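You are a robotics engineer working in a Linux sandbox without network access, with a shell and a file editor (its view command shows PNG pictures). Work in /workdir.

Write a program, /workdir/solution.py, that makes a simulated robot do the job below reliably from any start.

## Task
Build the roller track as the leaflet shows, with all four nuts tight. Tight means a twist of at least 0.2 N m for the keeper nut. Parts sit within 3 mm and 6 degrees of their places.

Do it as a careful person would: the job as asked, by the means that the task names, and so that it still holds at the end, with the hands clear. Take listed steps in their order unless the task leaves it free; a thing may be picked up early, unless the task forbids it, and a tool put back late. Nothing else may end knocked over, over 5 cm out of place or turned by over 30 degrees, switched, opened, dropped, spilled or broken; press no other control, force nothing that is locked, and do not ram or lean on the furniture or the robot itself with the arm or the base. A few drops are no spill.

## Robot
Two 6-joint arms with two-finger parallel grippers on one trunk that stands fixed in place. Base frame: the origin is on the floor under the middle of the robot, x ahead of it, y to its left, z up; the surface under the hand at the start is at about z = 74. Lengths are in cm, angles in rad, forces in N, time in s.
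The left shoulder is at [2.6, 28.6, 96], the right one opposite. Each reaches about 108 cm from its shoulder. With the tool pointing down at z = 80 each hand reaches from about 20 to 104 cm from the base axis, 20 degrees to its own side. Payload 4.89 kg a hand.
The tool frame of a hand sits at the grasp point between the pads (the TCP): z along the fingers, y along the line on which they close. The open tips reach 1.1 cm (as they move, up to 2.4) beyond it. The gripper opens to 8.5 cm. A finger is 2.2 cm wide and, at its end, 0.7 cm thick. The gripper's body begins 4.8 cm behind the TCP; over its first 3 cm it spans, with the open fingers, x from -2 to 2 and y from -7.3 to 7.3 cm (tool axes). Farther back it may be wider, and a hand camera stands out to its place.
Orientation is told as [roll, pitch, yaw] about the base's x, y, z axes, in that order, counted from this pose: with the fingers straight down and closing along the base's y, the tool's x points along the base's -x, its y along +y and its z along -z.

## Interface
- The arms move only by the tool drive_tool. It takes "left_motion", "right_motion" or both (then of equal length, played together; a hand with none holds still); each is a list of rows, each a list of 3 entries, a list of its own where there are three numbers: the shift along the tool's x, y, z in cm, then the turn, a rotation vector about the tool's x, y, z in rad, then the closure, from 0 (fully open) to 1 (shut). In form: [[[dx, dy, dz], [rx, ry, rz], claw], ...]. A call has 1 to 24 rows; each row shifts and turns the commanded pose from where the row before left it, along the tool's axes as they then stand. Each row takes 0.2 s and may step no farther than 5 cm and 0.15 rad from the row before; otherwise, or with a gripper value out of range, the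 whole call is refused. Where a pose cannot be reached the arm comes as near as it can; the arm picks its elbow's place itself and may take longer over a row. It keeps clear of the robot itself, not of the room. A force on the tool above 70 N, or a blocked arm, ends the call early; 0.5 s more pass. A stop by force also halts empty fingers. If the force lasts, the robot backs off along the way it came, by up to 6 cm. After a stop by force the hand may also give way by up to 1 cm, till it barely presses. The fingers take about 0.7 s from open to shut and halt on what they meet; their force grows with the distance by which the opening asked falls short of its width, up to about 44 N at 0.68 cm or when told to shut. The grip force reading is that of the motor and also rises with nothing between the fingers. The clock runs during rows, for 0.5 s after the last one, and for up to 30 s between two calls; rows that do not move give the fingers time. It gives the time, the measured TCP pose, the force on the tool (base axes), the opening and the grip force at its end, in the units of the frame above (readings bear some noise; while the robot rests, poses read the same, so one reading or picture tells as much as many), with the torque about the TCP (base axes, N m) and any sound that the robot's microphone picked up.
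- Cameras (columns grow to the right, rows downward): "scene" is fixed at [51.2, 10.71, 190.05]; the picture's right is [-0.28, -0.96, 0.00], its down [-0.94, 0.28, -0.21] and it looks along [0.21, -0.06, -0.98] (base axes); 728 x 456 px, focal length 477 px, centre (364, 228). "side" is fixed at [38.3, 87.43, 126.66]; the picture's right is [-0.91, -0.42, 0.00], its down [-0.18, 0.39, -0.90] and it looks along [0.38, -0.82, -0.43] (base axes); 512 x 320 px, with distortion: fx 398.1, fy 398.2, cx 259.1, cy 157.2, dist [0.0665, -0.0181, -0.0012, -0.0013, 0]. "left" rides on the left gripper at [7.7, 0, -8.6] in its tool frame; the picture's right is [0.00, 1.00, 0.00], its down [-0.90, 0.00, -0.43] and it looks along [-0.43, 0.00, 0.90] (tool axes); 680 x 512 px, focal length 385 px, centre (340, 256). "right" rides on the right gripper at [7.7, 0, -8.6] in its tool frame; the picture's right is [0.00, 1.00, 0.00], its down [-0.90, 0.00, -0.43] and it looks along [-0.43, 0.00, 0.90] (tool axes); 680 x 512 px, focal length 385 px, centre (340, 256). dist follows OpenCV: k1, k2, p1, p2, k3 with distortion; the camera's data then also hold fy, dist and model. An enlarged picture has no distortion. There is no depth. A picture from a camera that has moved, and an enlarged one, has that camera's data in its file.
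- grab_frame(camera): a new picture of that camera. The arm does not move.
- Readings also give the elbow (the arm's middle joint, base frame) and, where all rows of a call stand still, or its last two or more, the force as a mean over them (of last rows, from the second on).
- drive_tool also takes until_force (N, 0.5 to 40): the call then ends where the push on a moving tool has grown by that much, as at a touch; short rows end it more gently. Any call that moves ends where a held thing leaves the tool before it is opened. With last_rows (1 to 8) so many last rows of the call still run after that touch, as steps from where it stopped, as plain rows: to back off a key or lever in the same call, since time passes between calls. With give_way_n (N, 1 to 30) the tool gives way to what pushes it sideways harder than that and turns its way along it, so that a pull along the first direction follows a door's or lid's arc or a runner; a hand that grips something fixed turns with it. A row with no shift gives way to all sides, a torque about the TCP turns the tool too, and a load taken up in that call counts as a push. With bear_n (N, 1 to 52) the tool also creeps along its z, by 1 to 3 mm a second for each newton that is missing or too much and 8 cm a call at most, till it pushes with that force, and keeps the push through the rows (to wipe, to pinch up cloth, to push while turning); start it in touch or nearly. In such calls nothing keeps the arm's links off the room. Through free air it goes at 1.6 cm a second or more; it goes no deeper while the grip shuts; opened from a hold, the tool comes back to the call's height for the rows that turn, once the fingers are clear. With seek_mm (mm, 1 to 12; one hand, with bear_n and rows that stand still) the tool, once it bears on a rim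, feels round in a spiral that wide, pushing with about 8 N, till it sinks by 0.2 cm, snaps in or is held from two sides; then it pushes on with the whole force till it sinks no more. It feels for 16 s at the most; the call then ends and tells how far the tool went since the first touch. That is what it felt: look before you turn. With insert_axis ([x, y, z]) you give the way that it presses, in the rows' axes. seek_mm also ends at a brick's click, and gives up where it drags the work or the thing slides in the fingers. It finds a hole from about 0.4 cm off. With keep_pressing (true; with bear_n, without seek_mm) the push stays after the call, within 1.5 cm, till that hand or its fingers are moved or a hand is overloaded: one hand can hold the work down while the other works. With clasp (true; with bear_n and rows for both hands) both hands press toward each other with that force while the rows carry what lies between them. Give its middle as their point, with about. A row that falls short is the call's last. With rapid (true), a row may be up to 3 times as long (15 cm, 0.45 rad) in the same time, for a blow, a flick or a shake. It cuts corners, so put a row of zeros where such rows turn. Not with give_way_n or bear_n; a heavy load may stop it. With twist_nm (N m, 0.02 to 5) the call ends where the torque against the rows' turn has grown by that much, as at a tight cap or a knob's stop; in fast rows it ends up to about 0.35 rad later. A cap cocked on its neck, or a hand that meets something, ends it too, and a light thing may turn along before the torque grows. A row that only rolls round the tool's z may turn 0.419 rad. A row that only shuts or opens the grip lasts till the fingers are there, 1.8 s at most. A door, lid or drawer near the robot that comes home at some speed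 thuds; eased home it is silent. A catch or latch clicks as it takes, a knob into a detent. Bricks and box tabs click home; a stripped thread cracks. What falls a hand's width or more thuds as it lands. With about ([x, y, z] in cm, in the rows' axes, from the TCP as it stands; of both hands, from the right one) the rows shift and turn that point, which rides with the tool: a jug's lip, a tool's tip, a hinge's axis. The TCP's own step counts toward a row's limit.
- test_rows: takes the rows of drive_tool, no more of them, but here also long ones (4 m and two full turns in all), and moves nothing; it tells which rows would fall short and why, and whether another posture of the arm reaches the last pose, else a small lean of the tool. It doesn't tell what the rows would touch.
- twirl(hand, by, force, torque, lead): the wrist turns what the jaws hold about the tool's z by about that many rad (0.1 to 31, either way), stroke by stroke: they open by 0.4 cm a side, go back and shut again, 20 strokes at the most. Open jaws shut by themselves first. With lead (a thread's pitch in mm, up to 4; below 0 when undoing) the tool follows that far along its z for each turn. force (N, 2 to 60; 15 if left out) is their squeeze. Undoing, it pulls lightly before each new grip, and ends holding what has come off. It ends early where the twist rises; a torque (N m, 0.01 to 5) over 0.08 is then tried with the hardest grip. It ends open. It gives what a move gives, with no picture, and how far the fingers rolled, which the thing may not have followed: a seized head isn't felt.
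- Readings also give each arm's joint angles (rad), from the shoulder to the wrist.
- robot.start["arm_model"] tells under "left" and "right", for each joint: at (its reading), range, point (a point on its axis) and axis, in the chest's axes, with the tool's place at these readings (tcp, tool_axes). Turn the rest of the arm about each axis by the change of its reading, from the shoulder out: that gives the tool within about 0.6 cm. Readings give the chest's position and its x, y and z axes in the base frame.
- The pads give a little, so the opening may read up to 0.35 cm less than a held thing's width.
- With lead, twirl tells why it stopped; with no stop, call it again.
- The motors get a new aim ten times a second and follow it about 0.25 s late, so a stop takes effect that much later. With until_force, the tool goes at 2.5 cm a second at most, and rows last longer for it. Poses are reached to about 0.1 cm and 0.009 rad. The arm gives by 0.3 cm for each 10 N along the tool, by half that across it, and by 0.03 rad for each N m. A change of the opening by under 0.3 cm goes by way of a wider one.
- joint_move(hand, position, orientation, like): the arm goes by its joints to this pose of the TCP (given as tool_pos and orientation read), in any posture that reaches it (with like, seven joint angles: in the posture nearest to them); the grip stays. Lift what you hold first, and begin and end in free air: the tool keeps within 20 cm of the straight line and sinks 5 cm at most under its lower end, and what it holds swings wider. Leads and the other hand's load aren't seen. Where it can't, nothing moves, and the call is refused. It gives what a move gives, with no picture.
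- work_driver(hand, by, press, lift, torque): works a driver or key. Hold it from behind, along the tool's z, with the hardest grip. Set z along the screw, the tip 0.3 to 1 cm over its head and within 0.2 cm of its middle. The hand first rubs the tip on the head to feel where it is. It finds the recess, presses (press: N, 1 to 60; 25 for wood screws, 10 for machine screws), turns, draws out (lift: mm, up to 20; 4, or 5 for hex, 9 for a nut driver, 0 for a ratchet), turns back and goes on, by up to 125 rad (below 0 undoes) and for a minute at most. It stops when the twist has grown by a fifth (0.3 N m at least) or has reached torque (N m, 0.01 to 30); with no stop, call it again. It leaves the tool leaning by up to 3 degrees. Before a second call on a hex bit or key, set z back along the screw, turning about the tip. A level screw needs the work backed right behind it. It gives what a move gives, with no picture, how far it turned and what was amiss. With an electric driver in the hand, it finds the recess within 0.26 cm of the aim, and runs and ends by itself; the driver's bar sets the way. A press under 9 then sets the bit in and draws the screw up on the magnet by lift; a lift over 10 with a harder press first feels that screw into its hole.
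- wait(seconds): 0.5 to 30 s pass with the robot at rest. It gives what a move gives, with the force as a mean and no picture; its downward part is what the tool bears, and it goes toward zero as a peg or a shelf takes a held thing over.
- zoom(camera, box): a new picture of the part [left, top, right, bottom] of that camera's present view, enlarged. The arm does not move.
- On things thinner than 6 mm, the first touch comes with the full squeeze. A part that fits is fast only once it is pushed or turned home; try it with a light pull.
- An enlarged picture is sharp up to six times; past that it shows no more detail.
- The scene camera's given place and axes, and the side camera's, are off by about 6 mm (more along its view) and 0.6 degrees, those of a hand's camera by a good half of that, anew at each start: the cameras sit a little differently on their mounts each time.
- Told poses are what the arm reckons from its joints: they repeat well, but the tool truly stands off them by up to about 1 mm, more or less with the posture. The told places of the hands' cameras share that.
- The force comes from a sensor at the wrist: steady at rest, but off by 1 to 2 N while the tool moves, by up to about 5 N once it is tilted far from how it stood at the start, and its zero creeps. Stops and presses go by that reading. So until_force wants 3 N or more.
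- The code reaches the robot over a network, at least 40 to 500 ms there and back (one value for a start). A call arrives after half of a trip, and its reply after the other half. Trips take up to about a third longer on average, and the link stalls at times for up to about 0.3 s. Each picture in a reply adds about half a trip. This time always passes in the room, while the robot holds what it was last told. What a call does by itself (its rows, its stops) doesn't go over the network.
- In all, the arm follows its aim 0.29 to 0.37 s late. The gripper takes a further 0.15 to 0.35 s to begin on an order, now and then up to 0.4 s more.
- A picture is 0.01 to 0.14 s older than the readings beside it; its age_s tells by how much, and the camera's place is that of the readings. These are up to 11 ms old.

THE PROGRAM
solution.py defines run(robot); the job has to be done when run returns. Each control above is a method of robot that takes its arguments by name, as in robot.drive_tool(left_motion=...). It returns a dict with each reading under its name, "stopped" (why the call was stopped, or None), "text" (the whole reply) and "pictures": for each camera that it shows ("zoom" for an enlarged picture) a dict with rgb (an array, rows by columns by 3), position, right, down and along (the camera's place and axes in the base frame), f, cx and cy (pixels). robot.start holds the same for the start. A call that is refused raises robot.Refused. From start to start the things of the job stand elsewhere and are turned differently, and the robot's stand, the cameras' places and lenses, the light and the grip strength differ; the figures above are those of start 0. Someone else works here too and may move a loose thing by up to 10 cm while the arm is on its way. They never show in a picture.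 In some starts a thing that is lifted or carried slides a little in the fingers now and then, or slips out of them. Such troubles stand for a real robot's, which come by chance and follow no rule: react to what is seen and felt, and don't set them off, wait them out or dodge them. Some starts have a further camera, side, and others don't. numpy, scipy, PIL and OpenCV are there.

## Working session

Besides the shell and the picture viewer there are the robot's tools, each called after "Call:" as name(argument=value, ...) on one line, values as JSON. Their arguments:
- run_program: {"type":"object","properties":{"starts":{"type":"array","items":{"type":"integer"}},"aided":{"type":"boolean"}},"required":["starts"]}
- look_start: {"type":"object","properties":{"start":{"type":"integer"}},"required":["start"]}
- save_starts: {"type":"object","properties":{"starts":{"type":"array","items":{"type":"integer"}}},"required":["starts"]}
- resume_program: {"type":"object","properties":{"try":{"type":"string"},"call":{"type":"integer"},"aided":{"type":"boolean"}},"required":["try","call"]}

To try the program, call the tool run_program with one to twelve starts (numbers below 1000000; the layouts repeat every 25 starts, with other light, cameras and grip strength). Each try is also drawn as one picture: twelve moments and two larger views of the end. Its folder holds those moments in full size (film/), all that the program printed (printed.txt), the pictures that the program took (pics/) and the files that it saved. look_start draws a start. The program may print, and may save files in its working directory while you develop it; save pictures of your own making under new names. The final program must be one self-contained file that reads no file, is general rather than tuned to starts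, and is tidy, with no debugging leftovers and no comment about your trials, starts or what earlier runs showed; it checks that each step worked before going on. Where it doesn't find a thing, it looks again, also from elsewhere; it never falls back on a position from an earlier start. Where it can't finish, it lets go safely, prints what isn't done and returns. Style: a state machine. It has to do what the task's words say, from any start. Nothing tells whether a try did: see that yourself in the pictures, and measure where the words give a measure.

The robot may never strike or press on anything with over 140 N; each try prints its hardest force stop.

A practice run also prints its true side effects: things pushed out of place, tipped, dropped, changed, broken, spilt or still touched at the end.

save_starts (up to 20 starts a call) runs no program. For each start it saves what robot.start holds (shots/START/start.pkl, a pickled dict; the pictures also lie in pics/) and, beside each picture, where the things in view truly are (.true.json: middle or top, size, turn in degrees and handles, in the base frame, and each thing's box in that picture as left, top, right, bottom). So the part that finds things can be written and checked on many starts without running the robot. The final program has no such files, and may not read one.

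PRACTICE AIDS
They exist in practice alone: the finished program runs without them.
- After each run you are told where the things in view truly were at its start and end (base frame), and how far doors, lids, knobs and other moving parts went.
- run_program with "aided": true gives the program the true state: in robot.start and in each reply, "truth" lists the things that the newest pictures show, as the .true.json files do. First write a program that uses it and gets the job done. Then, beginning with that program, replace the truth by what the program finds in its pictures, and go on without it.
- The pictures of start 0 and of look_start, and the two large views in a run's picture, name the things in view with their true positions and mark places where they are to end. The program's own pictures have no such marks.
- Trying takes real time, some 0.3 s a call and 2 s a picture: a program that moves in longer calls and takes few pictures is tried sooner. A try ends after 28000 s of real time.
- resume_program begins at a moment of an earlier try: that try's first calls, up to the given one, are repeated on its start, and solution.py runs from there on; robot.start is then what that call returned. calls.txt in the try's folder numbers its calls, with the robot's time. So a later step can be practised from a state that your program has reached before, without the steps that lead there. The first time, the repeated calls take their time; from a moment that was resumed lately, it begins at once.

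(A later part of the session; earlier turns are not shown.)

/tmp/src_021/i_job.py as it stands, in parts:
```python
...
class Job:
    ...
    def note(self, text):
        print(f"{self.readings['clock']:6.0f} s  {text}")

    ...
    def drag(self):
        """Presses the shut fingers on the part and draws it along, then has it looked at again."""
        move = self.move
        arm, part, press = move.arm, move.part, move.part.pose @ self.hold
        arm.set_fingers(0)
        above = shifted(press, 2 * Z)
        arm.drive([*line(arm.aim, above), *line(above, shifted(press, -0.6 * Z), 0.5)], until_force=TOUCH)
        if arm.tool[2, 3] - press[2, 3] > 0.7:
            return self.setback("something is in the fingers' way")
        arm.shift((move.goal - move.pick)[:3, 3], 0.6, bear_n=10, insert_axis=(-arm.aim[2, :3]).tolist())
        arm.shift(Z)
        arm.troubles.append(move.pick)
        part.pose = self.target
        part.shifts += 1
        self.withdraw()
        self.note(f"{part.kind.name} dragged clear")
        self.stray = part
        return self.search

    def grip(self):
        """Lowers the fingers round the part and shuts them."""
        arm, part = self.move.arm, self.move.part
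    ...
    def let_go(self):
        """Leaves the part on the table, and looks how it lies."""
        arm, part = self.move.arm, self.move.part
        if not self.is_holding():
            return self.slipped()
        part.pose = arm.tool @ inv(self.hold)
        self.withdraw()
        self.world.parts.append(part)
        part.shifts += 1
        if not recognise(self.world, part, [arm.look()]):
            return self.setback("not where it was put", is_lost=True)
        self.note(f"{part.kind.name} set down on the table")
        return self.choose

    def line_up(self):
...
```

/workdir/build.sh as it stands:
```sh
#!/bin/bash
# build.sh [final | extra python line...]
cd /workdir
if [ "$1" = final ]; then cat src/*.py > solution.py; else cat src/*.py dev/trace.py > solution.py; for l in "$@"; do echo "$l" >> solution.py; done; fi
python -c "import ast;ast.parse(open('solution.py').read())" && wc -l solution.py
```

```bash
cd /workdir; sed -n '80,140p' dev/trace.py | cut -c1-260; diff runs/019*/solution.py <(cat src/*.py dev/trace.py) | tail -12 | cut -c1-200; grep -n "def is_locked" -A8 src/f_world.py; grep -v "^ *$" runs/022_start195/trace.txt | sed -n '790,812p' | cut -c1-200
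```

```text
    for a, v in zip(job.arms, d['arms']): _, a.mount, a.tint, a.home, a.keep_off, a.claw = v
    job.hold, job.goal, job.target = d['hold'], d['goal'], d['target']; job.inspected, hint, job.tries = d['counts']; job.stray = None if hint is None else Part(K[d['move'][1]], pose(hint))
    for p, v in zip(w.parts, d['studs']): p.stud = v
    if d['move']:
        side, name, T, *rest = d['move']
        part = next((p for p in w.parts if p.kind.name == name and np.allclose(p.pose, T)), None) or Part(K[name], T)
        job.move = Move(0, next(a for a in job.arms if a.side == side), part, *rest[:5])
RESUME = None
STOP_AT = None
def run(robot):
    spy = _Spy(robot); states = []
    if RESUME:
        past = pickle.load(open(f'/workdir/runs/{RESUME[0]}/states.pkl', 'rb'))
        name, d = [(name, d) for n, name, d in past['states'] if n == RESUME[1]][0]
        spy.start = {**past['start'], **{k: v for k, v in robot.start.items() if k != 'pictures'}}; spy.n = RESUME[1]
    job = Job(spy); state = job.locate
    if RESUME:
        _restore(job, d); state = getattr(job, name)
    try:
        while state:
            m = job.move
            log(f'[{spy.n}] {state.__name__}' + (f' {m.part.kind.name} {_f(m.part.place, 1)} -> {m.seat} {m.arm.side} cost {m.cost:.1f} w {m.width} room {m.room} tilt {math.degrees(math.acos(min(1, -m.pick[2, 2]))):.0f}/{math.degrees(math.acos(min(1, -m.goal[2
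            states.append((spy.n, state.__name__, _dump(job)))
            if STOP_AT and STOP_AT(job, state.__name__): break
            state = state()
    except Exception:
        log(traceback.format_exc()); print(traceback.format_exc()[-600:])
    pickle.dump(dict(states=states, replies=_replies, looks=_looks, truths=_truths, events=_events, start={k: v for k, v in spy.start.items()}), open('states.pkl', 'wb'))
    print('; '.join(i for i in _issues if 'slipped' not in i)[:330], '| slips', sum('slipped' in i for i in _issues))
    print('clock', job.readings['clock'], 'calls', spy.n, 'placed', sum(p.seat is not None for p in job.world.parts))
    import resource; log('MB', resource.getrusage(resource.RUSAGE_SELF).ru_maxrss // 1000, 'cpu', time.process_time())
>     for poses in open_ways(world, arm, goal, points, load):
>         options.append((-crowding(world, poses, points) - 0.1 * len(options), poses))
>         if options[-1][0] > -0.7:
>             break
>     if not options:
>         return None
>     poses = best(options)[1]
>     rise = [*line(arm.aim, poses[0], 2.5), poses[0]] if norm((poses[0] - arm.aim)[:3, 3]) > 0.3 else []
>     legs = zip([poses[0] if rise else arm.aim, *poses[1:]], poses[1:])
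>     return [*rise, *(T for A, B in legs for T in line(A, B, 4.9)), poses[-1]]
2411d2435
< RESUME=('018_start20',333)
118:    def is_locked(self, part):
119-        """Whether a part that is in place is screwed on, or has a later one on it."""
120-        later = [other for other in self.parts if KINDS.index(other.kind) > KINDS.index(part.kind)]
121-        return part.kind is NUT or any((other.seat, other.stud) != (None, None) and self.are_near(part, other, 0.4)
122-                                       for other in later)
123-
124-    @staticmethod
125-    def are_near(a, b, gap):
126-        return a.kind.shape.distance(apply(inv(a.pose) @ b.pose, b.kind.skin)).min() < gap
    recognise guide roller True [98.11, 42.7, 75.87] moved [0.063, 0.0] merit 0.98
    recognise keeper nut True [90.59, -21.85, 74.67] moved [0.059, 0.0] merit 0.86
    recognise keeper nut True [68.46, -39.74, 74.67] moved [0.14, 0.0] merit 0.9
    recognise keeper nut True [101.51, -34.12, 74.66] moved [0.064, 0.0] merit 0.94
    recognise keeper nut True [70.58, -28.47, 74.67] moved [0.087, 0.0] merit 0.86
    recognise keeper bar True [99.48, -3.92, 74.42] moved [0.006, 0.0] merit 0.69
[423] choose
[423] inspect
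  #424 drive_tool l rows 24 claw 0.0 {} t=951.9 pos [37.46, 64.68, 109.26] F [-0.6, -0.2, 0.0] M [0.06, -0.05, 0.0] op 8.53  
  #425 drive_tool l rows 2 claw 0.0 {} t=953.2 pos [35.08, 66.41, 110.03] F [-0.5, -0.9, 0.1] M [0.13, -0.04, 0.01] op 8.53  
  #426 drive_tool r rows 14 claw 0.0 {} t=957.0 pos [84.44, -9.48, 92.33] F [-0.7, -0.1, 0.2] M [0.03, -0.12, 0.02] op 8.53  
  #427 grab_frame {'camera': 'right'}
  #428 drive_tool r rows 6 claw 0.0 {} t=959.6 pos [82.09, 7.8, 92.13] F [0.1, -1.1, 0.3] M [0.14, 0.01, 0.08] op 8.53  
  #429 grab_frame {'camera': 'right'}
    seat track roller 2 0.55 [-0.09, 0.02, 0.46]
* 960 track roller: no longer in its place
[429] search
  #430 drive_tool r rows 12 claw 0.0 {} t=963.7 pos [85.46, 2.41, 94.65] F [-0.2, 0.0, -0.6] M [0.03, -0.04, 0.01] op 8.53  
  #431 grab_frame {'camera': 'right'}
  #432 drive_tool r rows 14 claw 0.0 {} t=967.9 pos [79.89, 7.02, 94.64] F [0.7, -1.1, 0.5] M [0.15, 0.09, 0.06] op 8.53  
  #433 grab_frame {'camera': 'right'}
  #434 drive_tool r rows 14 claw 0.0 {} t=972.1 pos [84.51, 5.54, 95.23] F [-0.3, -0.1, -0.3] M [0.03, -0.07, 0.01] op 8.53  
  #435 grab_frame {'camera': 'right'}
```

```bash
cd /workdir; python - <<'E'
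p='src/i_job.py'; s=open(p).read()
a='''                self.stray = part
                return self.search
        self.inspected += 1
'''
b='''                self.stray = part
        if self.stray:
            return self.search
        self.inspected += 1
'''
assert s.count(a)==1; s=s.replace(a,b)
a='''        self.note(f"{part.kind.name} set down on the table")
        return self.choose
'''
b='''        self.note(f"{part.kind.name} set down on the table")
        return self.inspect if self.tries else self.choose
'''
assert s.count(a)==1; s=s.replace(a,b)
a='''"""Leaves the part on the table, and looks how it lies."""'''
b='''"""Leaves the part on the table and looks how it lies; if it wouldn't go in, the track is checked next."""'''
assert s.count(a)==1; s=s.replace(a,b)
open(p,'w').write(s)
E
grep -n "self.stray" src/*.py; ./build.sh "RESUME=('022_start195',423)" "STOP_AT=lambda job,name: name=='choose' and (job.readings['clock']>2300 or not job.world.free_seats(BAR))"
```

```text
src/i_job.py:43:        self.stray = None  # a part that is to be looked for, where it's likeliest to be
src/i_job.py:149:        self.stray, self.inspected = part, max(self.inspected - is_lost, 0)
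src/i_job.py:220:        world, stray, self.stray = self.world, self.stray, None
src/i_job.py:250:            self.stray = world.leads.get(kind) if world.missing(kind) else None
src/i_job.py:298:        self.stray = part
src/i_job.py:455:                self.stray = part
src/i_job.py:456:        if self.stray:
2438 solution.py
```

Call:
resume_program(try="022_start195", call=423)

```text
start 195: the program ran to its end; ended at 1710 s after 297 calls; force stops 0; side effects: none; picture: runs/023_start195/film.png
truly, at the start (base frame, cm): bearing block middle [71.3, -13.4, 75.1], turned -50.0 degrees; bearing block middle [80.1, -27.0, 75.1], turned -50.0 degrees; bearing block middle [88.1, -30.0, 75.1], turned 6.0 degrees; bearing block middle [95.9, -13.5, 75.1], turned -41.0 degrees; bearing block middle [65.3, -32.0, 75.1], turned -16.0 degrees; bearing block middle [92.8, -48.7, 75.1], turned 108.0 degrees; track roller middle [63.3, 13.2, 75.9], turned 178.0 degrees; track roller middle [97.6, 13.8, 75.9], turned 23.0 degrees; track roller middle [71.9, 36.0, 75.9], turned -81.0 degrees; keeper bar middle [66.5, -2.0, 74.5], turned -90.0 degrees; guide roller middle [98.2, 42.8, 76.0], turned 111.0 degrees; keeper bar middle [74.0, 3.9, 74.5], turned -91.0 degrees; guide roller middle [70.1, 22.0, 76.0], turned 123.0 degrees; length stop middle [83.8, -49.7, 77.7], turned 175.0 degrees; keeper nut middle [90.6, -21.8, 74.8], turned -112.0 degrees; keeper nut middle [101.5, -34.1, 74.8], turned 77.0 degrees
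truly, at the end (base frame, cm): bearing block middle [91.4, 0.0, 77.9], turned -90.0 degrees; bearing block middle [78.6, -7.5, 77.9], turned 90.0 degrees; bearing block middle [78.6, 7.5, 77.9], turned 90.0 degrees; bearing block middle [78.6, 0.0, 77.9], turned 91.0 degrees; bearing block middle [91.4, 7.5, 77.9], turned -90.0 degrees; bearing block middle [91.4, -7.5, 77.9], turned 90.0 degrees; track roller middle [85.1, 0.0, 78.4], turned 90.0 degrees; track roller middle [84.9, -7.5, 78.4], turned 90.0 degrees; track roller middle [85.0, 7.5, 78.4], turned 90.0 degrees; keeper bar middle [78.6, -0.1, 79.5], turned 90.0 degrees; guide roller middle [98.2, 42.8, 76.0], turned 111.0 degrees; keeper bar middle [91.3, -0.1, 79.5], turned 90.0 degrees; guide roller middle [70.1, 22.0, 76.0], turned 123.0 degrees; length stop middle [83.8, -49.7, 77.7], turned 175.0 degrees; keeper nut middle [90.6, -21.8, 74.8], turned -112.0 degrees; keeper nut middle [101.5, -34.1, 74.8], turned 77.0 degrees
953 track roller: no longer in its place; 953 track roller: no longer in its place; 953 track roller: no longer in its place; 1592 keeper bar: the fingers missed it | slips 0
clock 1709.6 calls 720 placed 11
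```

```bash
cd /workdir; ./build.sh final; rm -rf /tmp/src_024; cp -r src /tmp/src_024; awk '{ if (length($0) > m) m = length($0) } END { print m }' solution.py; python -m pyflakes solution.py 2>&1 | head; grep -n -i -E "open\(|pickle|truth|start ?[0-9]|trial|debug|TODO" solution.py | head; ls runs | sed 's/.*start//' | sort -n | uniq | tr '\n' ' '
```

```text
2326 solution.py
125
python3.13: No module named pyflakes
1066:    def is_open(poses):
1080:        if is_open(poses):
1081:            if load is not None and is_open(low := arm.within_reach(skim(world, relief, across, points, load))):
0 1 2 3 4 5 6 7 9 10 11 12 13 20 21 22 23 24 25 27 28 29 36 37 39 42 43 44 50 51 52 54 55 56 57 58 61 64 67 69 75 77 79 82 89 92 93 94 100 101 102 104 105 107 108 111 112 116 128 131 134 135 138 139 140 142 150 153 156 159 160 164 167 169 179 188 189 190 191 192 193 194 195 196 206 208 215 216 217 220 221 222 223 224 225 226 227 228 229 230 231 232 233 234 235 236 237 246 254 
```

Call:
run_program(starts=[238,239,240,241,242,243,244,245,247,248])

```text
start 238: the program ran to its end; ended at 1396 s after 406 calls; force stops 0; side effects: none; picture: runs/024_start238/film.png
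truly, at the start (base frame, cm): bearing block middle [40.8, -76.2, 75.1], turned 171.0 degrees; bearing block middle [65.5, -84.4, 75.1], turned 174.0 degrees; bearing block middle [35.0, -61.8, 75.1], turned 117.0 degrees; bearing block middle [58.6, -80.2, 75.1], turned -95.0 degrees; bearing block middle [38.7, -54.0, 75.1], turned 138.0 degrees; bearing block middle [14.8, -81.9, 75.1], turned 119.0 degrees; track roller middle [69.7, -35.1, 75.9], turned 133.0 degrees; track roller middle [100.6, -35.0, 75.9], turned -125.0 degrees; track roller middle [81.2, -14.0, 75.9], turned 13.0 degrees; keeper bar middle [60.2, -32.0, 74.5], turned 37.0 degrees; guide roller middle [90.2, -44.2, 76.0], turned 135.0 degrees; keeper bar middle [51.1, -50.5, 74.5], turned -132.0 degrees; guide roller middle [98.8, -20.3, 76.0], turned 140.0 degrees; length stop middle [22.5, -73.2, 77.7], turned 119.0 degrees; keeper nut middle [28.5, -59.9, 74.8], turned -5.0 degrees; keeper nut middle [31.1, -85.2, 74.8], turned 34.0 degrees
truly, at the end (base frame, cm): bearing block middle [62.8, -66.4, 77.9], turned -135.0 degrees; bearing block middle [73.4, -55.8, 77.9], turned -135.0 degrees; bearing block middle [59.1, -52.0, 77.9], turned -136.0 degrees; bearing block middle [64.5, -46.7, 77.9], turned -135.0 degrees; bearing block middle [68.2, -61.1, 77.9], turned -135.0 degrees; bearing block middle [53.9, -57.3, 77.9], turned -135.0 degrees; track roller middle [58.3, -61.9, 78.4], turned 45.0 degrees; track roller middle [69.1, -51.3, 78.4], turned -135.0 degrees; track roller middle [63.6, -56.6, 78.4], turned 45.0 degrees; keeper bar middle [59.1, -52.1, 79.5], turned 45.0 degrees; guide roller middle [72.9, -42.5, 80.0], turned 135.0 degrees; keeper bar middle [68.2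, -61.2, 79.5], turned -135.0 degrees; guide roller middle [77.7, -47.3, 80.0], turned 110.0 degrees; length stop middle [52.2, -68.0, 78.7], turned -135.0 degrees; keeper nut middle [50.7, -60.5, 80.7], turned 14.0 degrees; keeper nut middle [76.7, -52.6, 80.7], turned 88.0 degrees
    64 s  found 18 parts
   123 s  bearing block in place
   134 s  bearing block: the fingers missed it
   186 s  bearing block in place
   221 s  bearing block in place
   248 s  bearing block in place
   272 s  bearing block in place
   300 s  bearing block in place
   334 s  track roller in place
   360 s  track roller in place
   386 s  track roller in place
   416 s  keeper bar in place
   442 s  keeper bar in place
   650 s  keeper nut in place
   843 s  keeper nut in place
   866 s  keeper nut set down on the table
  1061 s  keeper nut in place
  1082 s  keeper nut set down on the table
  1269 s  keeper nut in place
  1294 s  guide roller in place
  1316 s  guide roller in place
  1339 s  length stop: it slipped out of the fingers
  1386 s  length stop in place

start 239: the program ran to its end; ended at 1452 s after 371 calls; force stops 0; side effects: none; picture: runs/024_start239/film.png
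truly, at the start (base frame, cm): bearing block middle [78.3, -40.7, 75.1], turned 133.0 degrees; bearing block middle [83.2, -49.9, 75.1], turned 157.0 degrees; bearing block middle [79.1, -45.4, 75.1], turned -148.0 degrees; bearing block middle [85.6, -36.0, 75.1], turned -110.0 degrees; bearing block middle [62.6, -33.3, 75.1], turned 154.0 degrees; bearing block middle [64.4, -41.6, 75.1], turned -14.0 degrees; track roller middle [64.6, 11.7, 75.9], turned -8.0 degrees; track roller middle [86.5, 22.9, 76.7], turned -90.0 degrees; track roller middle [77.2, 15.7, 75.9], turned -110.0 degrees; keeper bar middle [73.4, 0.5, 74.5], turned -92.0 degrees; guide roller middle [64.8, 24.4, 76.0], turned -169.0 degrees; keeper bar middle [65.2, -14.0, 74.5], turned 86.0 degrees; guide roller middle [82.1, 38.2, 76.0], turned -162.0 degrees; length stop middle [75.9, -34.0, 77.7], turned 114.0 degrees; keeper nut middle [106.9, -31.9, 74.8], turned -115.0 degrees; keeper nut middle [98.7, -30.5, 74.8], turned 15.0 degrees
truly, at the end (base frame, cm): bearing block middle [91.4, -17.5, 77.9], turned 91.0 degrees; bearing block middle [78.6, -10.0, 77.9], turned 90.0 degrees; bearing block middle [91.4, -10.0, 77.9], turned -90.0 degrees; bearing block middle [91.4, -2.5, 77.9], turned -90.0 degrees; bearing block middle [78.6, -2.5, 77.9], turned 90.0 degrees; bearing block middle [78.6, -17.5, 77.9], turned -90.0 degrees; track roller middle [85.1, -17.5, 78.4], turned -90.0 degrees; track roller middle [85.0, -2.6, 78.4], turned -90.0 degrees; track roller middle [85.1, -10.0, 78.4], turned -90.0 degrees; keeper bar middle [78.6, -10.0, 79.5], turned 90.0 degrees; guide roller middle [88.4, 6.5, 80.0], turned 176.0 degrees; keeper bar middle [91.4, -10.1, 79.5],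 turned 90.0 degrees; guide roller middle [81.6, 6.5, 80.0], turned -177.0 degrees; length stop middle [85.0, -26.2, 78.7], turned 90.0 degrees; keeper nut middle [78.6, -22.0, 80.7], turned -95.0 degrees; keeper nut middle [78.6, 2.0, 80.7], turned -53.0 degrees
    76 s  found 18 parts
   133 s  bearing block in place
   167 s  bearing block in place
   192 s  bearing block in place
   218 s  bearing block in place
   244 s  bearing block in place
   270 s  bearing block in place
   305 s  track roller in place
   332 s  track roller in place
   364 s  track roller in place
   419 s  keeper bar in place
   454 s  keeper bar in place
   719 s  keeper nut in place
   915 s  keeper nut in place
   940 s  keeper nut set down on the table
  1125 s  keeper nut in place
  1150 s  keeper nut set down on the table
  1338 s  keeper nut in place
  1367 s  guide roller in place
  1391 s  guide roller in place
  1442 s  length stop in place

start 240: the program ran to its end; ended at 1429 s after 403 calls; force stops 0; side effects: none; picture: runs/024_start240/film.png
truly, at the start (base frame, cm): bearing block middle [88.5, -42.0, 75.1], turned -122.0 degrees; bearing block middle [68.7, -20.7, 75.1], turned -89.0 degrees; bearing block middle [82.5, -35.5, 75.1], turned 96.0 degrees; bearing block middle [69.8, -33.5, 75.1], turned -81.0 degrees; bearing block middle [73.3, -20.2, 75.1], turned -3.0 degrees; bearing block middle [72.3, -49.7, 75.1], turned 127.0 degrees; track roller middle [86.5, 25.4, 76.7], turned -90.0 degrees; track roller middle [86.5, 32.9, 76.7], turned -90.0 degrees; track roller middle [76.8, 45.3, 75.9], turned -54.0 degrees; keeper bar middle [66.8, 0.3, 74.5], turned -93.0 degrees; guide roller middle [96.4, 17.9, 76.0], turned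 120.0 degrees; keeper bar middle [72.6, -2.2, 74.5], turned -89.0 degrees; guide roller middle [72.4, 18.8, 76.0], turned 32.0 degrees; length stop middle [75.7, -31.7, 77.7], turned 178.0 degrees; keeper nut middle [97.7, -4.7, 74.8], turned 36.0 degrees; keeper nut middle [61.5, -8.1, 74.8], turned -109.0 degrees
truly, at the end (base frame, cm): bearing block middle [78.6, -7.5, 77.9], turned -90.0 degrees; bearing block middle [91.4, 0.0, 77.9], turned -90.0 degrees; bearing block middle [91.4, -7.5, 77.9], turned 90.0 degrees; bearing block middle [78.6, 7.5, 77.9], turned -90.0 degrees; bearing block middle [91.4, 7.5, 77.9], turned 90.0 degrees; bearing block middle [78.6, 0.0, 77.9], turned -90.0 degrees; track roller middle [85.0, -7.5, 78.4], turned -90.0 degrees; track roller middle [85.0, 0.0, 78.4], turned -90.0 degrees; track roller middle [84.9, 7.6, 78.4], turned -90.0 degrees; keeper bar middle [91.3, 0.1, 79.5], turned -90.0 degrees; guide roller middle [81.6, 16.5, 80.0], turned 164.0 degrees; keeper bar middle [78.6, -0.1, 79.5], turned -90.0 degrees; guide roller middle [88.4, 16.5, 80.0], turned 16.0 degrees; length stop middle [85.0, -16.2, 78.7], turned -90.0 degrees; keeper nut middle [78.6, -12.0, 80.7], turned 38.0 degrees; keeper nut middle [91.4, 12.0, 80.7], turned -51.0 degrees
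    73 s  found 18 parts
   129 s  keeper bar set down on the table
   158 s  bearing block in place
   191 s  bearing block in place
   226 s  bearing block in place
   253 s  bearing block in place
   282 s  bearing block in place
   312 s  bearing block in place
   351 s  track roller in place
   380 s  track roller in place
   410 s  track roller in place
   450 s  keeper bar in place
   488 s  keeper bar in place
   680 s  keeper nut in place
   873 s  keeper nut in place
  1065 s  keeper nut in place
  1091 s  keeper nut set down on the table
  1276 s  keeper nut in place
  1291 s  guide roller: the fingers missed it
  1335 s  guide roller in place
  1361 s  guide roller in place
  1420 s  length stop in place

start 241: the program ran to its end; ended at 1483 s after 405 calls; force stops 0; side effects: none; picture: runs/024_start241/film.png
truly, at the start (base frame, cm): bearing block middle [107.4, -34.4, 75.1], turned -60.0 degrees; bearing block middle [87.9, -24.8, 75.1], turned 103.0 degrees; bearing block middle [65.6, -36.1, 75.1], turned 124.0 degrees; bearing block middle [104.6, -25.8, 75.1], turned -148.0 degrees; bearing block middle [74.3, -33.3, 75.1], turned -6.0 degrees; bearing block middle [96.5, -4.0, 75.1], turned 11.0 degrees; track roller middle [75.3, 18.7, 75.9], turned 179.0 degrees; track roller middle [86.9, 49.8, 75.9], turned -124.0 degrees; track roller middle [86.5, 40.4, 76.7], turned -90.0 degrees; keeper bar middle [63.4, 6.4, 74.5], turned -92.0 degrees; guide roller middle [66.2, 30.1, 76.0], turned 164.0 degrees; keeper bar middle [72.1, 1.8, 74.5], turned -88.0 degrees; guide roller middle [69.2, 37.5, 76.0], turned -47.0 degrees; length stop middle [96.8, -13.3, 77.7], turned 12.0 degrees; keeper nut middle [87.1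, -31.7, 74.8], turned 64.0 degrees; keeper nut middle [90.0, -47.0, 74.8], turned 101.0 degrees
truly, at the end (base frame, cm): bearing block middle [78.6, -7.5, 77.9], turned -90.0 degrees; bearing block middle [91.4, 7.5, 77.9], turned 90.0 degrees; bearing block middle [91.4, 0.0, 77.9], turned 90.0 degrees; bearing block middle [78.6, 0.0, 77.9], turned -90.0 degrees; bearing block middle [91.4, -7.5, 77.9], turned -90.0 degrees; bearing block middle [78.6, 7.5, 77.9], turned 90.0 degrees; track roller middle [85.0, -7.5, 78.4], turned 90.0 degrees; track roller middle [85.0, 0.0, 78.4], turned -90.0 degrees; track roller middle [85.0, 7.5, 78.4], turned -90.0 degrees; keeper bar middle [78.6, 0.1, 79.5], turned -90.0 degrees; guide roller middle [88.4, 16.5, 80.0], turned 150.0 degrees; keeper bar middle [91.4, 0.0, 79.5], turned -90.0 degrees; guide roller middle [81.6, 16.5, 80.0], turned -72.0 degrees; length stop middle [85.0, -16.2, 78.7], turned 90.0 degrees; keeper nut middle [78.6, 12.0, 80.7], turned -7.0 degrees; keeper nut middle [91.4, 12.0, 80.7], turned 173.0 degrees
    75 s  found 18 parts
   134 s  bearing block in place
   162 s  bearing block in place
   194 s  bearing block in place
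   218 s  bearing block in place
   256 s  bearing block in place
   284 s  bearing block in place
   309 s  track roller: it slipped out of the fingers
   370 s  track roller in place
   405 s  track roller in place
   427 s  track roller: it slipped out of the fingers
   486 s  track roller in place
   526 s  keeper bar in place
   554 s  keeper bar in place
   762 s  keeper nut in place
   969 s  keeper nut in place
  1158 s  keeper nut in place
  1185 s  keeper nut set down on the table
  1379 s  keeper nut in place
  1406 s  guide roller in place
  1433 s  guide roller in place
  1471 s  length stop in place

start 242: the program ran to its end; ended at 1544 s after 430 calls; force stops 0; side effects: none; picture: runs/024_start242/film.png
truly, at the start (base frame, cm): bearing block middle [75.0, -15.2, 75.1], turned -126.0 degrees; bearing block middle [74.2, -40.9, 75.1], turned 27.0 degrees; bearing block middle [79.5, -41.9, 75.1], turned -149.0 degrees; bearing block middle [74.8, -2.1, 75.1], turned -174.0 degrees; bearing block middle [76.8, -60.9, 75.1], turned 94.0 degrees; bearing block middle [66.9, -46.8, 75.1], turned -56.0 degrees; track roller middle [84.9, -6.4, 76.9], turned -20.0 degrees; track roller middle [72.1, 29.2, 75.9], turned 0.0 degrees; track roller middle [94.2, 40.3, 75.9], turned 77.0 degrees; keeper bar middle [65.5, -10.0, 74.5], turned -90.0 degrees; guide roller middle [76.3, 16.7, 76.0], turned 78.0 degrees; keeper bar middle [70.6, -20.1, 74.5], turned -92.0 degrees; guide roller middle [97.2, 10.8, 76.0], turned 99.0 degrees; length stop middle [99.3, -32.4, 77.7], turned 156.0 degrees; keeper nut middle [61.0, -6.2, 74.8], turned -172.0 degrees; keeper nut middle [78.8, -52.2, 74.8], turned -37.0 degrees
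truly, at the end (base frame, cm): bearing block middle [78.6, -10.0, 77.9], turned -90.0 degrees; bearing block middle [91.4, -2.5, 77.9], turned 90.0 degrees; bearing block middle [78.6, -17.5, 77.9], turned -90.0 degrees; bearing block middle [91.4, -17.5, 77.9], turned -90.0 degrees; bearing block middle [78.6, -2.5, 77.9], turned 90.0 degrees; bearing block middle [91.4, -10.0, 77.9], turned -90.0 degrees; track roller middle [84.9, -17.5, 78.4], turned -90.0 degrees; track roller middle [85.1, -2.5, 78.4], turned -90.0 degrees; track roller middle [84.9, -9.9, 78.4], turned 90.0 degrees; keeper bar middle [78.6, -10.1, 79.5], turned -90.0 degrees; guide roller middle [88.4, 6.5, 80.0], turned 78.0 degrees; keeper bar middle [91.5, -10.1, 79.5], turned -90.0 degrees; guide roller middle [81.6, 6.5, 80.0], turned 159.0 degrees; length stop middle [85.0, -26.2, 78.7], turned -90.0 degrees; keeper nut middle [91.4, 2.0, 80.7], turned 131.0 degrees; keeper nut middle [78.6, -22.0, 80.7], turned -3.0 degrees
    77 s  found 18 parts
   128 s  bearing block: it slipped out of the fingers
   242 s  bearing block in place
   272 s  bearing block in place
   300 s  bearing block in place
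   328 s  bearing block in place
   352 s  bearing block in place
   384 s  bearing block set down on the table
   422 s  bearing block in place
   482 s  track roller in place
   516 s  track roller in place
   546 s  track roller in place
   598 s  keeper bar in place
   626 s  keeper bar in place
   832 s  keeper nut in place
  1028 s  keeper nut in place
  1227 s  keeper nut in place
  1419 s  keeper nut in place
  1450 s  guide roller in place
  1478 s  guide roller in place
  1534 s  length stop in place

start 243: the program ran to its end; ended at 1311 s after 365 calls; force stops 0; side effects: none; picture: runs/024_start243/film.png
truly, at the start (base frame, cm): bearing block middle [96.1, 8.2, 75.1], turned 138.0 degrees; bearing block middle [84.1, -34.2, 75.1], turned -75.0 degrees; bearing block middle [70.3, -14.0, 75.1], turned 11.0 degrees; bearing block middle [90.9, -32.9, 75.1], turned -176.0 degrees; bearing block middle [67.5, -26.4, 75.1], turned -105.0 degrees; bearing block middle [99.6, -47.4, 75.1], turned 167.0 degrees; track roller middle [84.6, 15.8, 76.9], turned -168.0 degrees; track roller middle [77.2, 50.0, 75.9], turned 107.0 degrees; track roller middle [96.9, 25.4, 75.9], turned -169.0 degrees; keeper bar middle [64.9, 3.3, 74.5], turned -79.0 degrees; guide roller middle [71.6, 22.4, 76.0], turned 24.0 degrees; keeper bar middle [72.2, 4.0, 74.5], turned -93.0 degrees; guide roller middle [72.7, 30.0, 76.0], turned 62.0 degrees; length stop middle [100.3, -24.1, 77.7], turned -170.0 degrees; keeper nut middle [77.5, -50.4, 74.8], turned 91.0 degrees; keeper nut middle [72.6, -21.8, 74.8], turned -69.0 degrees
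truly, at the end (base frame, cm): bearing block middle [91.4, -7.5, 77.9], turned -90.0 degrees; bearing block middle [91.4, 7.5, 77.9], turned 90.0 degrees; bearing block middle [78.6, -7.5, 77.9], turned -90.0 degrees; bearing block middle [78.6, 7.5, 77.9], turned -90.0 degrees; bearing block middle [78.6, 0.0, 77.9], turned -90.0 degrees; track roller middle [84.9, 7.5, 78.4], turned -90.0 degrees; track roller middle [85.1, -7.5, 78.4], turned 90.0 degrees; track roller middle [85.1, 0.0, 78.4], turned -90.0 degrees; keeper bar middle [78.6, 0.0, 79.5], turned -90.0 degrees; guide roller middle [88.4, 16.5, 80.0], turned 9.0 degrees; keeper bar middle [91.3, 0.0, 79.5], turned -90.0 degrees; guide roller middle [81.6, 16.5, 80.0], turned 47.0 degrees; length stop middle [85.0, -16.2, 78.7], turned -90.0 degrees; keeper nut middle [78.6, -12.0, 80.7], turned 131.0 degrees; keeper nut middle [91.4, 12.0, 80.7], turned -94.0 degrees; keeper nut middle [78.6, 12.0, 80.7], turned 43.0 degrees
    69 s  found 18 parts
   121 s  bearing block in place
   147 s  bearing block in place
   176 s  bearing block in place
   199 s  bearing block in place
   226 s  bearing block in place
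   254 s  bearing block in place
   296 s  track roller in place
   326 s  track roller in place
   355 s  track roller set down on the table
   383 s  track roller in place
   416 s  keeper bar in place
   441 s  keeper bar in place
   648 s  keeper nut in place
   840 s  keeper nut in place
  1031 s  keeper nut in place
  1216 s  keeper nut in place
  1244 s  guide roller in place
  1265 s  guide roller in place
  1300 s  length stop in place

start 244: the program ran to its end; ended at 1521 s after 369 calls; force stops 0; side effects: none; picture: runs/024_start244/film.png
truly, at the start (base frame, cm): bearing block middle [97.7, -28.7, 75.1], turned 18.0 degrees; bearing block middle [86.2, -50.8, 75.1], turned 1.0 degrees; bearing block middle [66.5, -55.5, 75.1], turned 173.0 degrees; bearing block middle [103.3, -38.4, 75.1], turned -69.0 degrees; bearing block middle [86.9, -45.0, 75.1], turned -116.0 degrees; bearing block middle [65.4, -50.6, 75.1], turned -158.0 degrees; track roller middle [97.9, -0.2, 75.9], turned 23.0 degrees; track roller middle [81.3, 22.7, 76.6], turned 107.0 degrees; track roller middle [75.4, 39.0, 75.9], turned 100.0 degrees; keeper bar middle [64.2, -6.1, 74.5], turned -83.0 degrees; guide roller middle [75.6, 2.5, 76.0], turned 132.0 degrees; keeper bar middle [71.6, -14.9, 74.5], turned 96.0 degrees; guide roller middle [75.0, 12.3, 76.0], turned 76.0 degrees; length stop middle [67.9, -40.4, 77.7], turned 89.0 degrees; keeper nut middle [76.1, -39.5, 74.8], turned 136.0 degrees; keeper nut middle [68.0, -33.1, 74.8], turned -88.0 degrees
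truly, at the end (base frame, cm): bearing block middle [78.6, -10.0, 77.9], turned 89.0 degrees; bearing block middle [91.4, -10.0, 77.9], turned 90.0 degrees; bearing block middle [91.4, -17.5, 77.9], turned -90.0 degrees; bearing block middle [78.6, -17.5, 77.9], turned -90.0 degrees; bearing block middle [91.4, -2.5, 77.9], turned -90.0 degrees; bearing block middle [78.6, -2.5, 77.9], turned -90.0 degrees; track roller middle [84.9, -2.5, 78.4], turned -90.0 degrees; track roller middle [85.0, -17.5, 78.4], turned 90.0 degrees; track roller middle [84.9, -10.0, 78.4], turned 90.0 degrees; keeper bar middle [78.5, -9.9, 79.5], turned -90.0 degrees; guide roller middle [81.6, 6.5, 80.0], turned 162.0 degrees; keeper bar middle [91.5, -10.1, 79.5], turned 90.0 degrees; guide roller middle [88.4, 6.5, 80.0], turned 76.0 degrees; length stop middle [85.0, -26.2, 78.7], turned 90.0 degrees; keeper nut middle [91.4, -22.0, 80.7], turned 84.0 degrees; keeper nut middle [78.6, 2.0, 80.7], turned -160.0 degrees
    93 s  found 18 parts
   163 s  bearing block in place
   196 s  bearing block in place
   229 s  bearing block in place
   265 s  bearing block in place
   300 s  bearing block in place
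   336 s  bearing block in place
   379 s  track roller in place
   422 s  track roller in place
   469 s  track roller in place
   507 s  keeper bar in place
   541 s  keeper bar in place
   752 s  keeper nut in place
   956 s  keeper nut in place
  1151 s  keeper nut in place
  1179 s  keeper nut set down on the table
  1402 s  keeper nut in place
  1430 s  guide roller in place
  1469 s  guide roller in place
  1508 s  length stop in place

start 245: the program ran to its end; ended at 1402 s after 404 calls; force stops 0; side effects: none; picture: runs/024_start245/film.png
truly, at the start (base frame, cm): bearing block middle [71.3, -13.4, 75.1], turned -50.0 degrees; bearing block middle [80.1, -27.0, 75.1], turned -50.0 degrees; bearing block middle [88.1, -30.0, 75.1], turned 6.0 degrees; bearing block middle [95.9, -13.5, 75.1], turned -41.0 degrees; bearing block middle [65.3, -32.0, 75.1], turned -16.0 degrees; bearing block middle [92.8, -48.7, 75.1], turned 108.0 degrees; track roller middle [63.3, 13.2, 75.9], turned 178.0 degrees; track roller middle [97.6, 13.8, 75.9], turned 23.0 degrees; track roller middle [71.9, 36.0, 75.9], turned -81.0 degrees; keeper bar middle [66.5, -2.0, 74.5], turned -90.0 degrees; guide roller middle [98.2, 42.8, 76.0], turned 111.0 degrees; keeper bar middle [74.0, 3.9, 74.5], turned -91.0 degrees; guide roller middle [70.1, 22.0, 76.0], turned 123.0 degrees; length stop middle [83.8, -49.7, 77.7], turned 175.0 degrees; keeper nut middle [90.6, -21.8, 74.8], turned -112.0 degrees; keeper nut middle [101.5, -34.1, 74.8], turned 77.0 degrees
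truly, at the end (base frame, cm): bearing block middle [91.4, 0.0, 77.9], turned -90.0 degrees; bearing block middle [91.4, 7.5, 77.9], turned -90.0 degrees; bearing block middle [78.6, 0.0, 77.9], turned 90.0 degrees; bearing block middle [78.6, -7.5, 77.9], turned 90.0 degrees; bearing block middle [78.6, 7.5, 77.9], turned -90.0 degrees; bearing block middle [91.4, -7.5, 77.9], turned 90.0 degrees; track roller middle [85.0, -7.5, 78.4], turned 90.0 degrees; track roller middle [84.9, 0.0, 78.4], turned 90.0 degrees; track roller middle [84.9, 7.5, 78.4], turned -90.0 degrees; keeper bar middle [91.4, 0.1, 79.5], turned -90.0 degrees; guide roller middle [81.6, 16.5, 80.0], turned 142.0 degrees; keeper bar middle [78.6, 0.0, 79.5], turned -90.0 degrees; guide roller middle [88.4, 16.5, 80.0], turned 108.0 degrees; length stop middle [85.0, -16.2, 78.7], turned -89.0 degrees; keeper nut middle [91.4, -12.0, 80.7], turned 97.0 degrees; keeper nut middle [91.4, 12.0, 80.7], turned 136.0 degrees
    70 s  found 18 parts
   124 s  keeper bar set down on the table
   138 s  bearing block: the fingers missed it
   182 s  bearing block in place
   207 s  bearing block in place
   235 s  bearing block in place
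   261 s  bearing block in place
   288 s  bearing block in place
   317 s  bearing block in place
   359 s  track roller in place
   396 s  track roller in place
   433 s  track roller in place
   468 s  keeper bar in place
   496 s  keeper bar in place
   702 s  keeper nut in place
   898 s  keeper nut in place
  1092 s  keeper nut in place
  1115 s  keeper nut set down on the table
  1304 s  keeper nut in place
  1331 s  guide roller in place
  1356 s  guide roller in place
  1393 s  length stop in place

start 247: the program ran to its end; ended at 1640 s after 448 calls; force stops 0; side effects: none; picture: runs/024_start247/film.png
truly, at the start (base frame, cm): bearing block middle [102.2, -24.0, 75.1], turned 159.0 degrees; bearing block middle [103.8, -30.0, 75.1], turned 158.0 degrees; bearing block middle [63.0, -26.4, 75.1], turned 134.0 degrees; bearing block middle [79.8, -44.7, 75.1], turned -102.0 degrees; bearing block middle [75.3, -26.5, 75.1], turned -103.0 degrees; bearing block middle [98.2, -10.0, 75.1], turned -24.0 degrees; track roller middle [94.4, 20.7, 75.9], turned -98.0 degrees; track roller middle [101.3, 39.5, 75.9], turned 172.0 degrees; track roller middle [69.6, 39.8, 75.9], turned -84.0 degrees; keeper bar middle [65.5, -0.6, 74.5], turned 98.0 degrees; guide roller middle [75.5, 23.8, 76.0], turned 32.0 degrees; keeper bar middle [72.6, -6.6, 74.5], turned -91.0 degrees; guide roller middle [68.6, 32.0, 76.0], turned 166.0 degrees; length stop middle [86.2, -30.0, 77.7], turned 17.0 degrees; keeper nut middle [66.6, -21.7, 74.8], turned -157.0 degrees; keeper nut middle [69.6, -32.9, 74.8], turned 56.0 degrees
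truly, at the end (base frame, cm): bearing block middle [78.6, 7.5, 77.9], turned -90.0 degrees; bearing block middle [78.6, 0.0, 77.9], turned 90.0 degrees; bearing block middle [91.4, 7.5, 77.9], turned -90.0 degrees; bearing block middle [91.4, -7.5, 77.9], turned -90.0 degrees; bearing block middle [91.4, 0.0, 77.9], turned -90.0 degrees; bearing block middle [78.6, -7.5, 77.9], turned -90.0 degrees; track roller middle [85.0, 0.0, 78.4], turned -90.0 degrees; track roller middle [85.1, 7.5, 78.4], turned 90.0 degrees; track roller middle [84.9, -7.5, 78.4], turned -90.0 degrees; keeper bar middle [78.5, 0.0, 79.5], turned 90.0 degrees; guide roller middle [81.6, 16.5, 80.0], turned 0.0 degrees; keeper bar middle [91.5, 0.1, 79.5], turned 90.0 degrees; guide roller middle [88.4, 16.5, 80.0], turned 151.0 degrees; length stop middle [85.0, -16.2, 78.7], turned 90.0 degrees; keeper nut middle [91.4, 12.0, 80.7], turned -95.0 degrees; keeper nut middle [91.4, -12.0, 80.7], turned -6.0 degrees
    78 s  found 18 parts
   138 s  keeper bar set down on the table
   179 s  bearing block in place
   213 s  bearing block in place
   242 s  bearing block in place
   269 s  bearing block in place
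   286 s  bearing block: it slipped out of the fingers
   317 s  bearing block: the fingers missed it
   361 s  bearing block in place
   383 s  bearing block dragged clear
   430 s  bearing block set down on the table
   457 s  bearing block set down on the table
   511 s  bearing block in place
   556 s  track roller in place
   586 s  track roller in place
   614 s  track roller in place
   655 s  keeper bar in place
   684 s  keeper bar in place
   886 s  keeper nut in place
  1089 s  keeper nut in place
  1289 s  keeper nut in place
  1484 s  keeper nut in place
  1505 s  guide roller: it slipped out of the fingers
  1552 s  guide roller in place
  1579 s  guide roller in place
  1628 s  length stop in place

start 248: the program ran to its end; ended at 1283 s after 363 calls; force stops 0; side effects: none; picture: runs/024_start248/film.png
truly, at the start (base frame, cm): bearing block middle [67.8, -40.9, 75.1], turned -171.0 degrees; bearing block middle [74.1, -44.5, 75.1], turned 162.0 degrees; bearing block middle [102.8, -31.8, 75.1], turned 53.0 degrees; bearing block middle [96.4, -14.0, 75.1], turned -73.0 degrees; bearing block middle [77.1, -29.2, 75.1], turned -111.0 degrees; bearing block middle [83.2, -59.5, 75.1], turned 86.0 degrees; track roller middle [70.2, 33.5, 75.9], turned -163.0 degrees; track roller middle [103.6, 27.2, 75.9], turned -71.0 degrees; track roller middle [84.5, 35.3, 76.6], turned 80.0 degrees; keeper bar middle [63.5, -3.2, 74.5], turned -92.0 degrees; guide roller middle [75.4, 44.2, 76.0], turned 14.0 degrees; keeper bar middle [71.1, -1.3, 74.5], turned -88.0 degrees; guide roller middle [77.1, 18.4, 76.0], turned 155.0 degrees; length stop middle [94.3, -36.4, 77.7], turned -63.0 degrees; keeper nut middle [67.1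, -22.9, 74.8], turned -159.0 degrees; keeper nut middle [75.9, -52.4, 74.8], turned -135.0 degrees
truly, at the end (base frame, cm): bearing block middle [91.4, -12.5, 77.9], turned -90.0 degrees; bearing block middle [78.6, 2.5, 77.9], turned 90.0 degrees; bearing block middle [78.6, -12.5, 77.9], turned 90.0 degrees; bearing block middle [91.4, 2.5, 77.9], turned -90.0 degrees; bearing block middle [91.4, -5.0, 77.9], turned -90.0 degrees; bearing block middle [78.6, -5.0, 77.9], turned -90.0 degrees; track roller middle [85.0, -4.9, 78.4], turned -90.0 degrees; track roller middle [85.0, 2.4, 78.4], turned -90.0 degrees; track roller middle [85.0, -12.5, 78.4], turned 90.0 degrees; keeper bar middle [91.4, -5.0, 79.5], turned -90.0 degrees; guide roller middle [81.6, 11.5, 80.0], turned -16.0 degrees; keeper bar middle [78.6, -5.0, 79.5], turned -90.0 degrees; guide roller middle [88.4, 11.5, 80.0], turned 155.0 degrees; length stop middle [85.0, -21.2, 78.7], turned -90.0 degrees; keeper nut middle [91.4, 7.0, 80.7], turned 172.0 degrees; keeper nut middle [91.4, -17.0, 80.7], turned 175.0 degrees
    68 s  found 18 parts
   120 s  bearing block in place
   144 s  bearing block in place
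   171 s  bearing block in place
   205 s  bearing block in place
   232 s  bearing block in place
   263 s  bearing block in place
   304 s  track roller in place
   332 s  track roller in place
   356 s  track roller in place
   394 s  keeper bar in place
   418 s  keeper bar in place
   627 s  keeper nut in place
   817 s  keeper nut in place
  1004 s  keeper nut in place
  1186 s  keeper nut in place
  1216 s  guide roller in place
  1239 s  guide roller in place
  1273 s  length stop in place
```

```bash
cd /workdir; python - <<'E'
from PIL import Image, ImageDraw
import glob
fs=sorted(glob.glob('runs/024_*/film.png'))
W=Image.new('RGB',(640*3,400*4))
for i,f in enumerate(fs):
    last=sorted(glob.glob(f.replace('film.png','film/*.png')))[-1]
    im=Image.open(last).convert('RGB'); 
    if i==0: print(im.size)
    im=im.resize((640,400)); ImageDraw.Draw(im).text((5,5),f[5:17],fill='yellow')
    W.paste(im,(640*(i%3),400*(i//3)))
W.save('/tmp/ends024.png')
E
grep -i twirl runs/024_start238/calls.txt | head -8 | cut -c1-300; ls runs/024_start238; python dev/l5.py '024*'
```

```text
(640, 400)
250 536.1 s twirl
251 601.0 s twirl
252 646.6 s twirl
269 741.0 s twirl
270 804.8 s twirl
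271 839.7 s twirl
297 948.9 s twirl
298 1013.0 s twirl
calls.txt
film
film.png
pics
printed.txt
solution.py
10
[]
```

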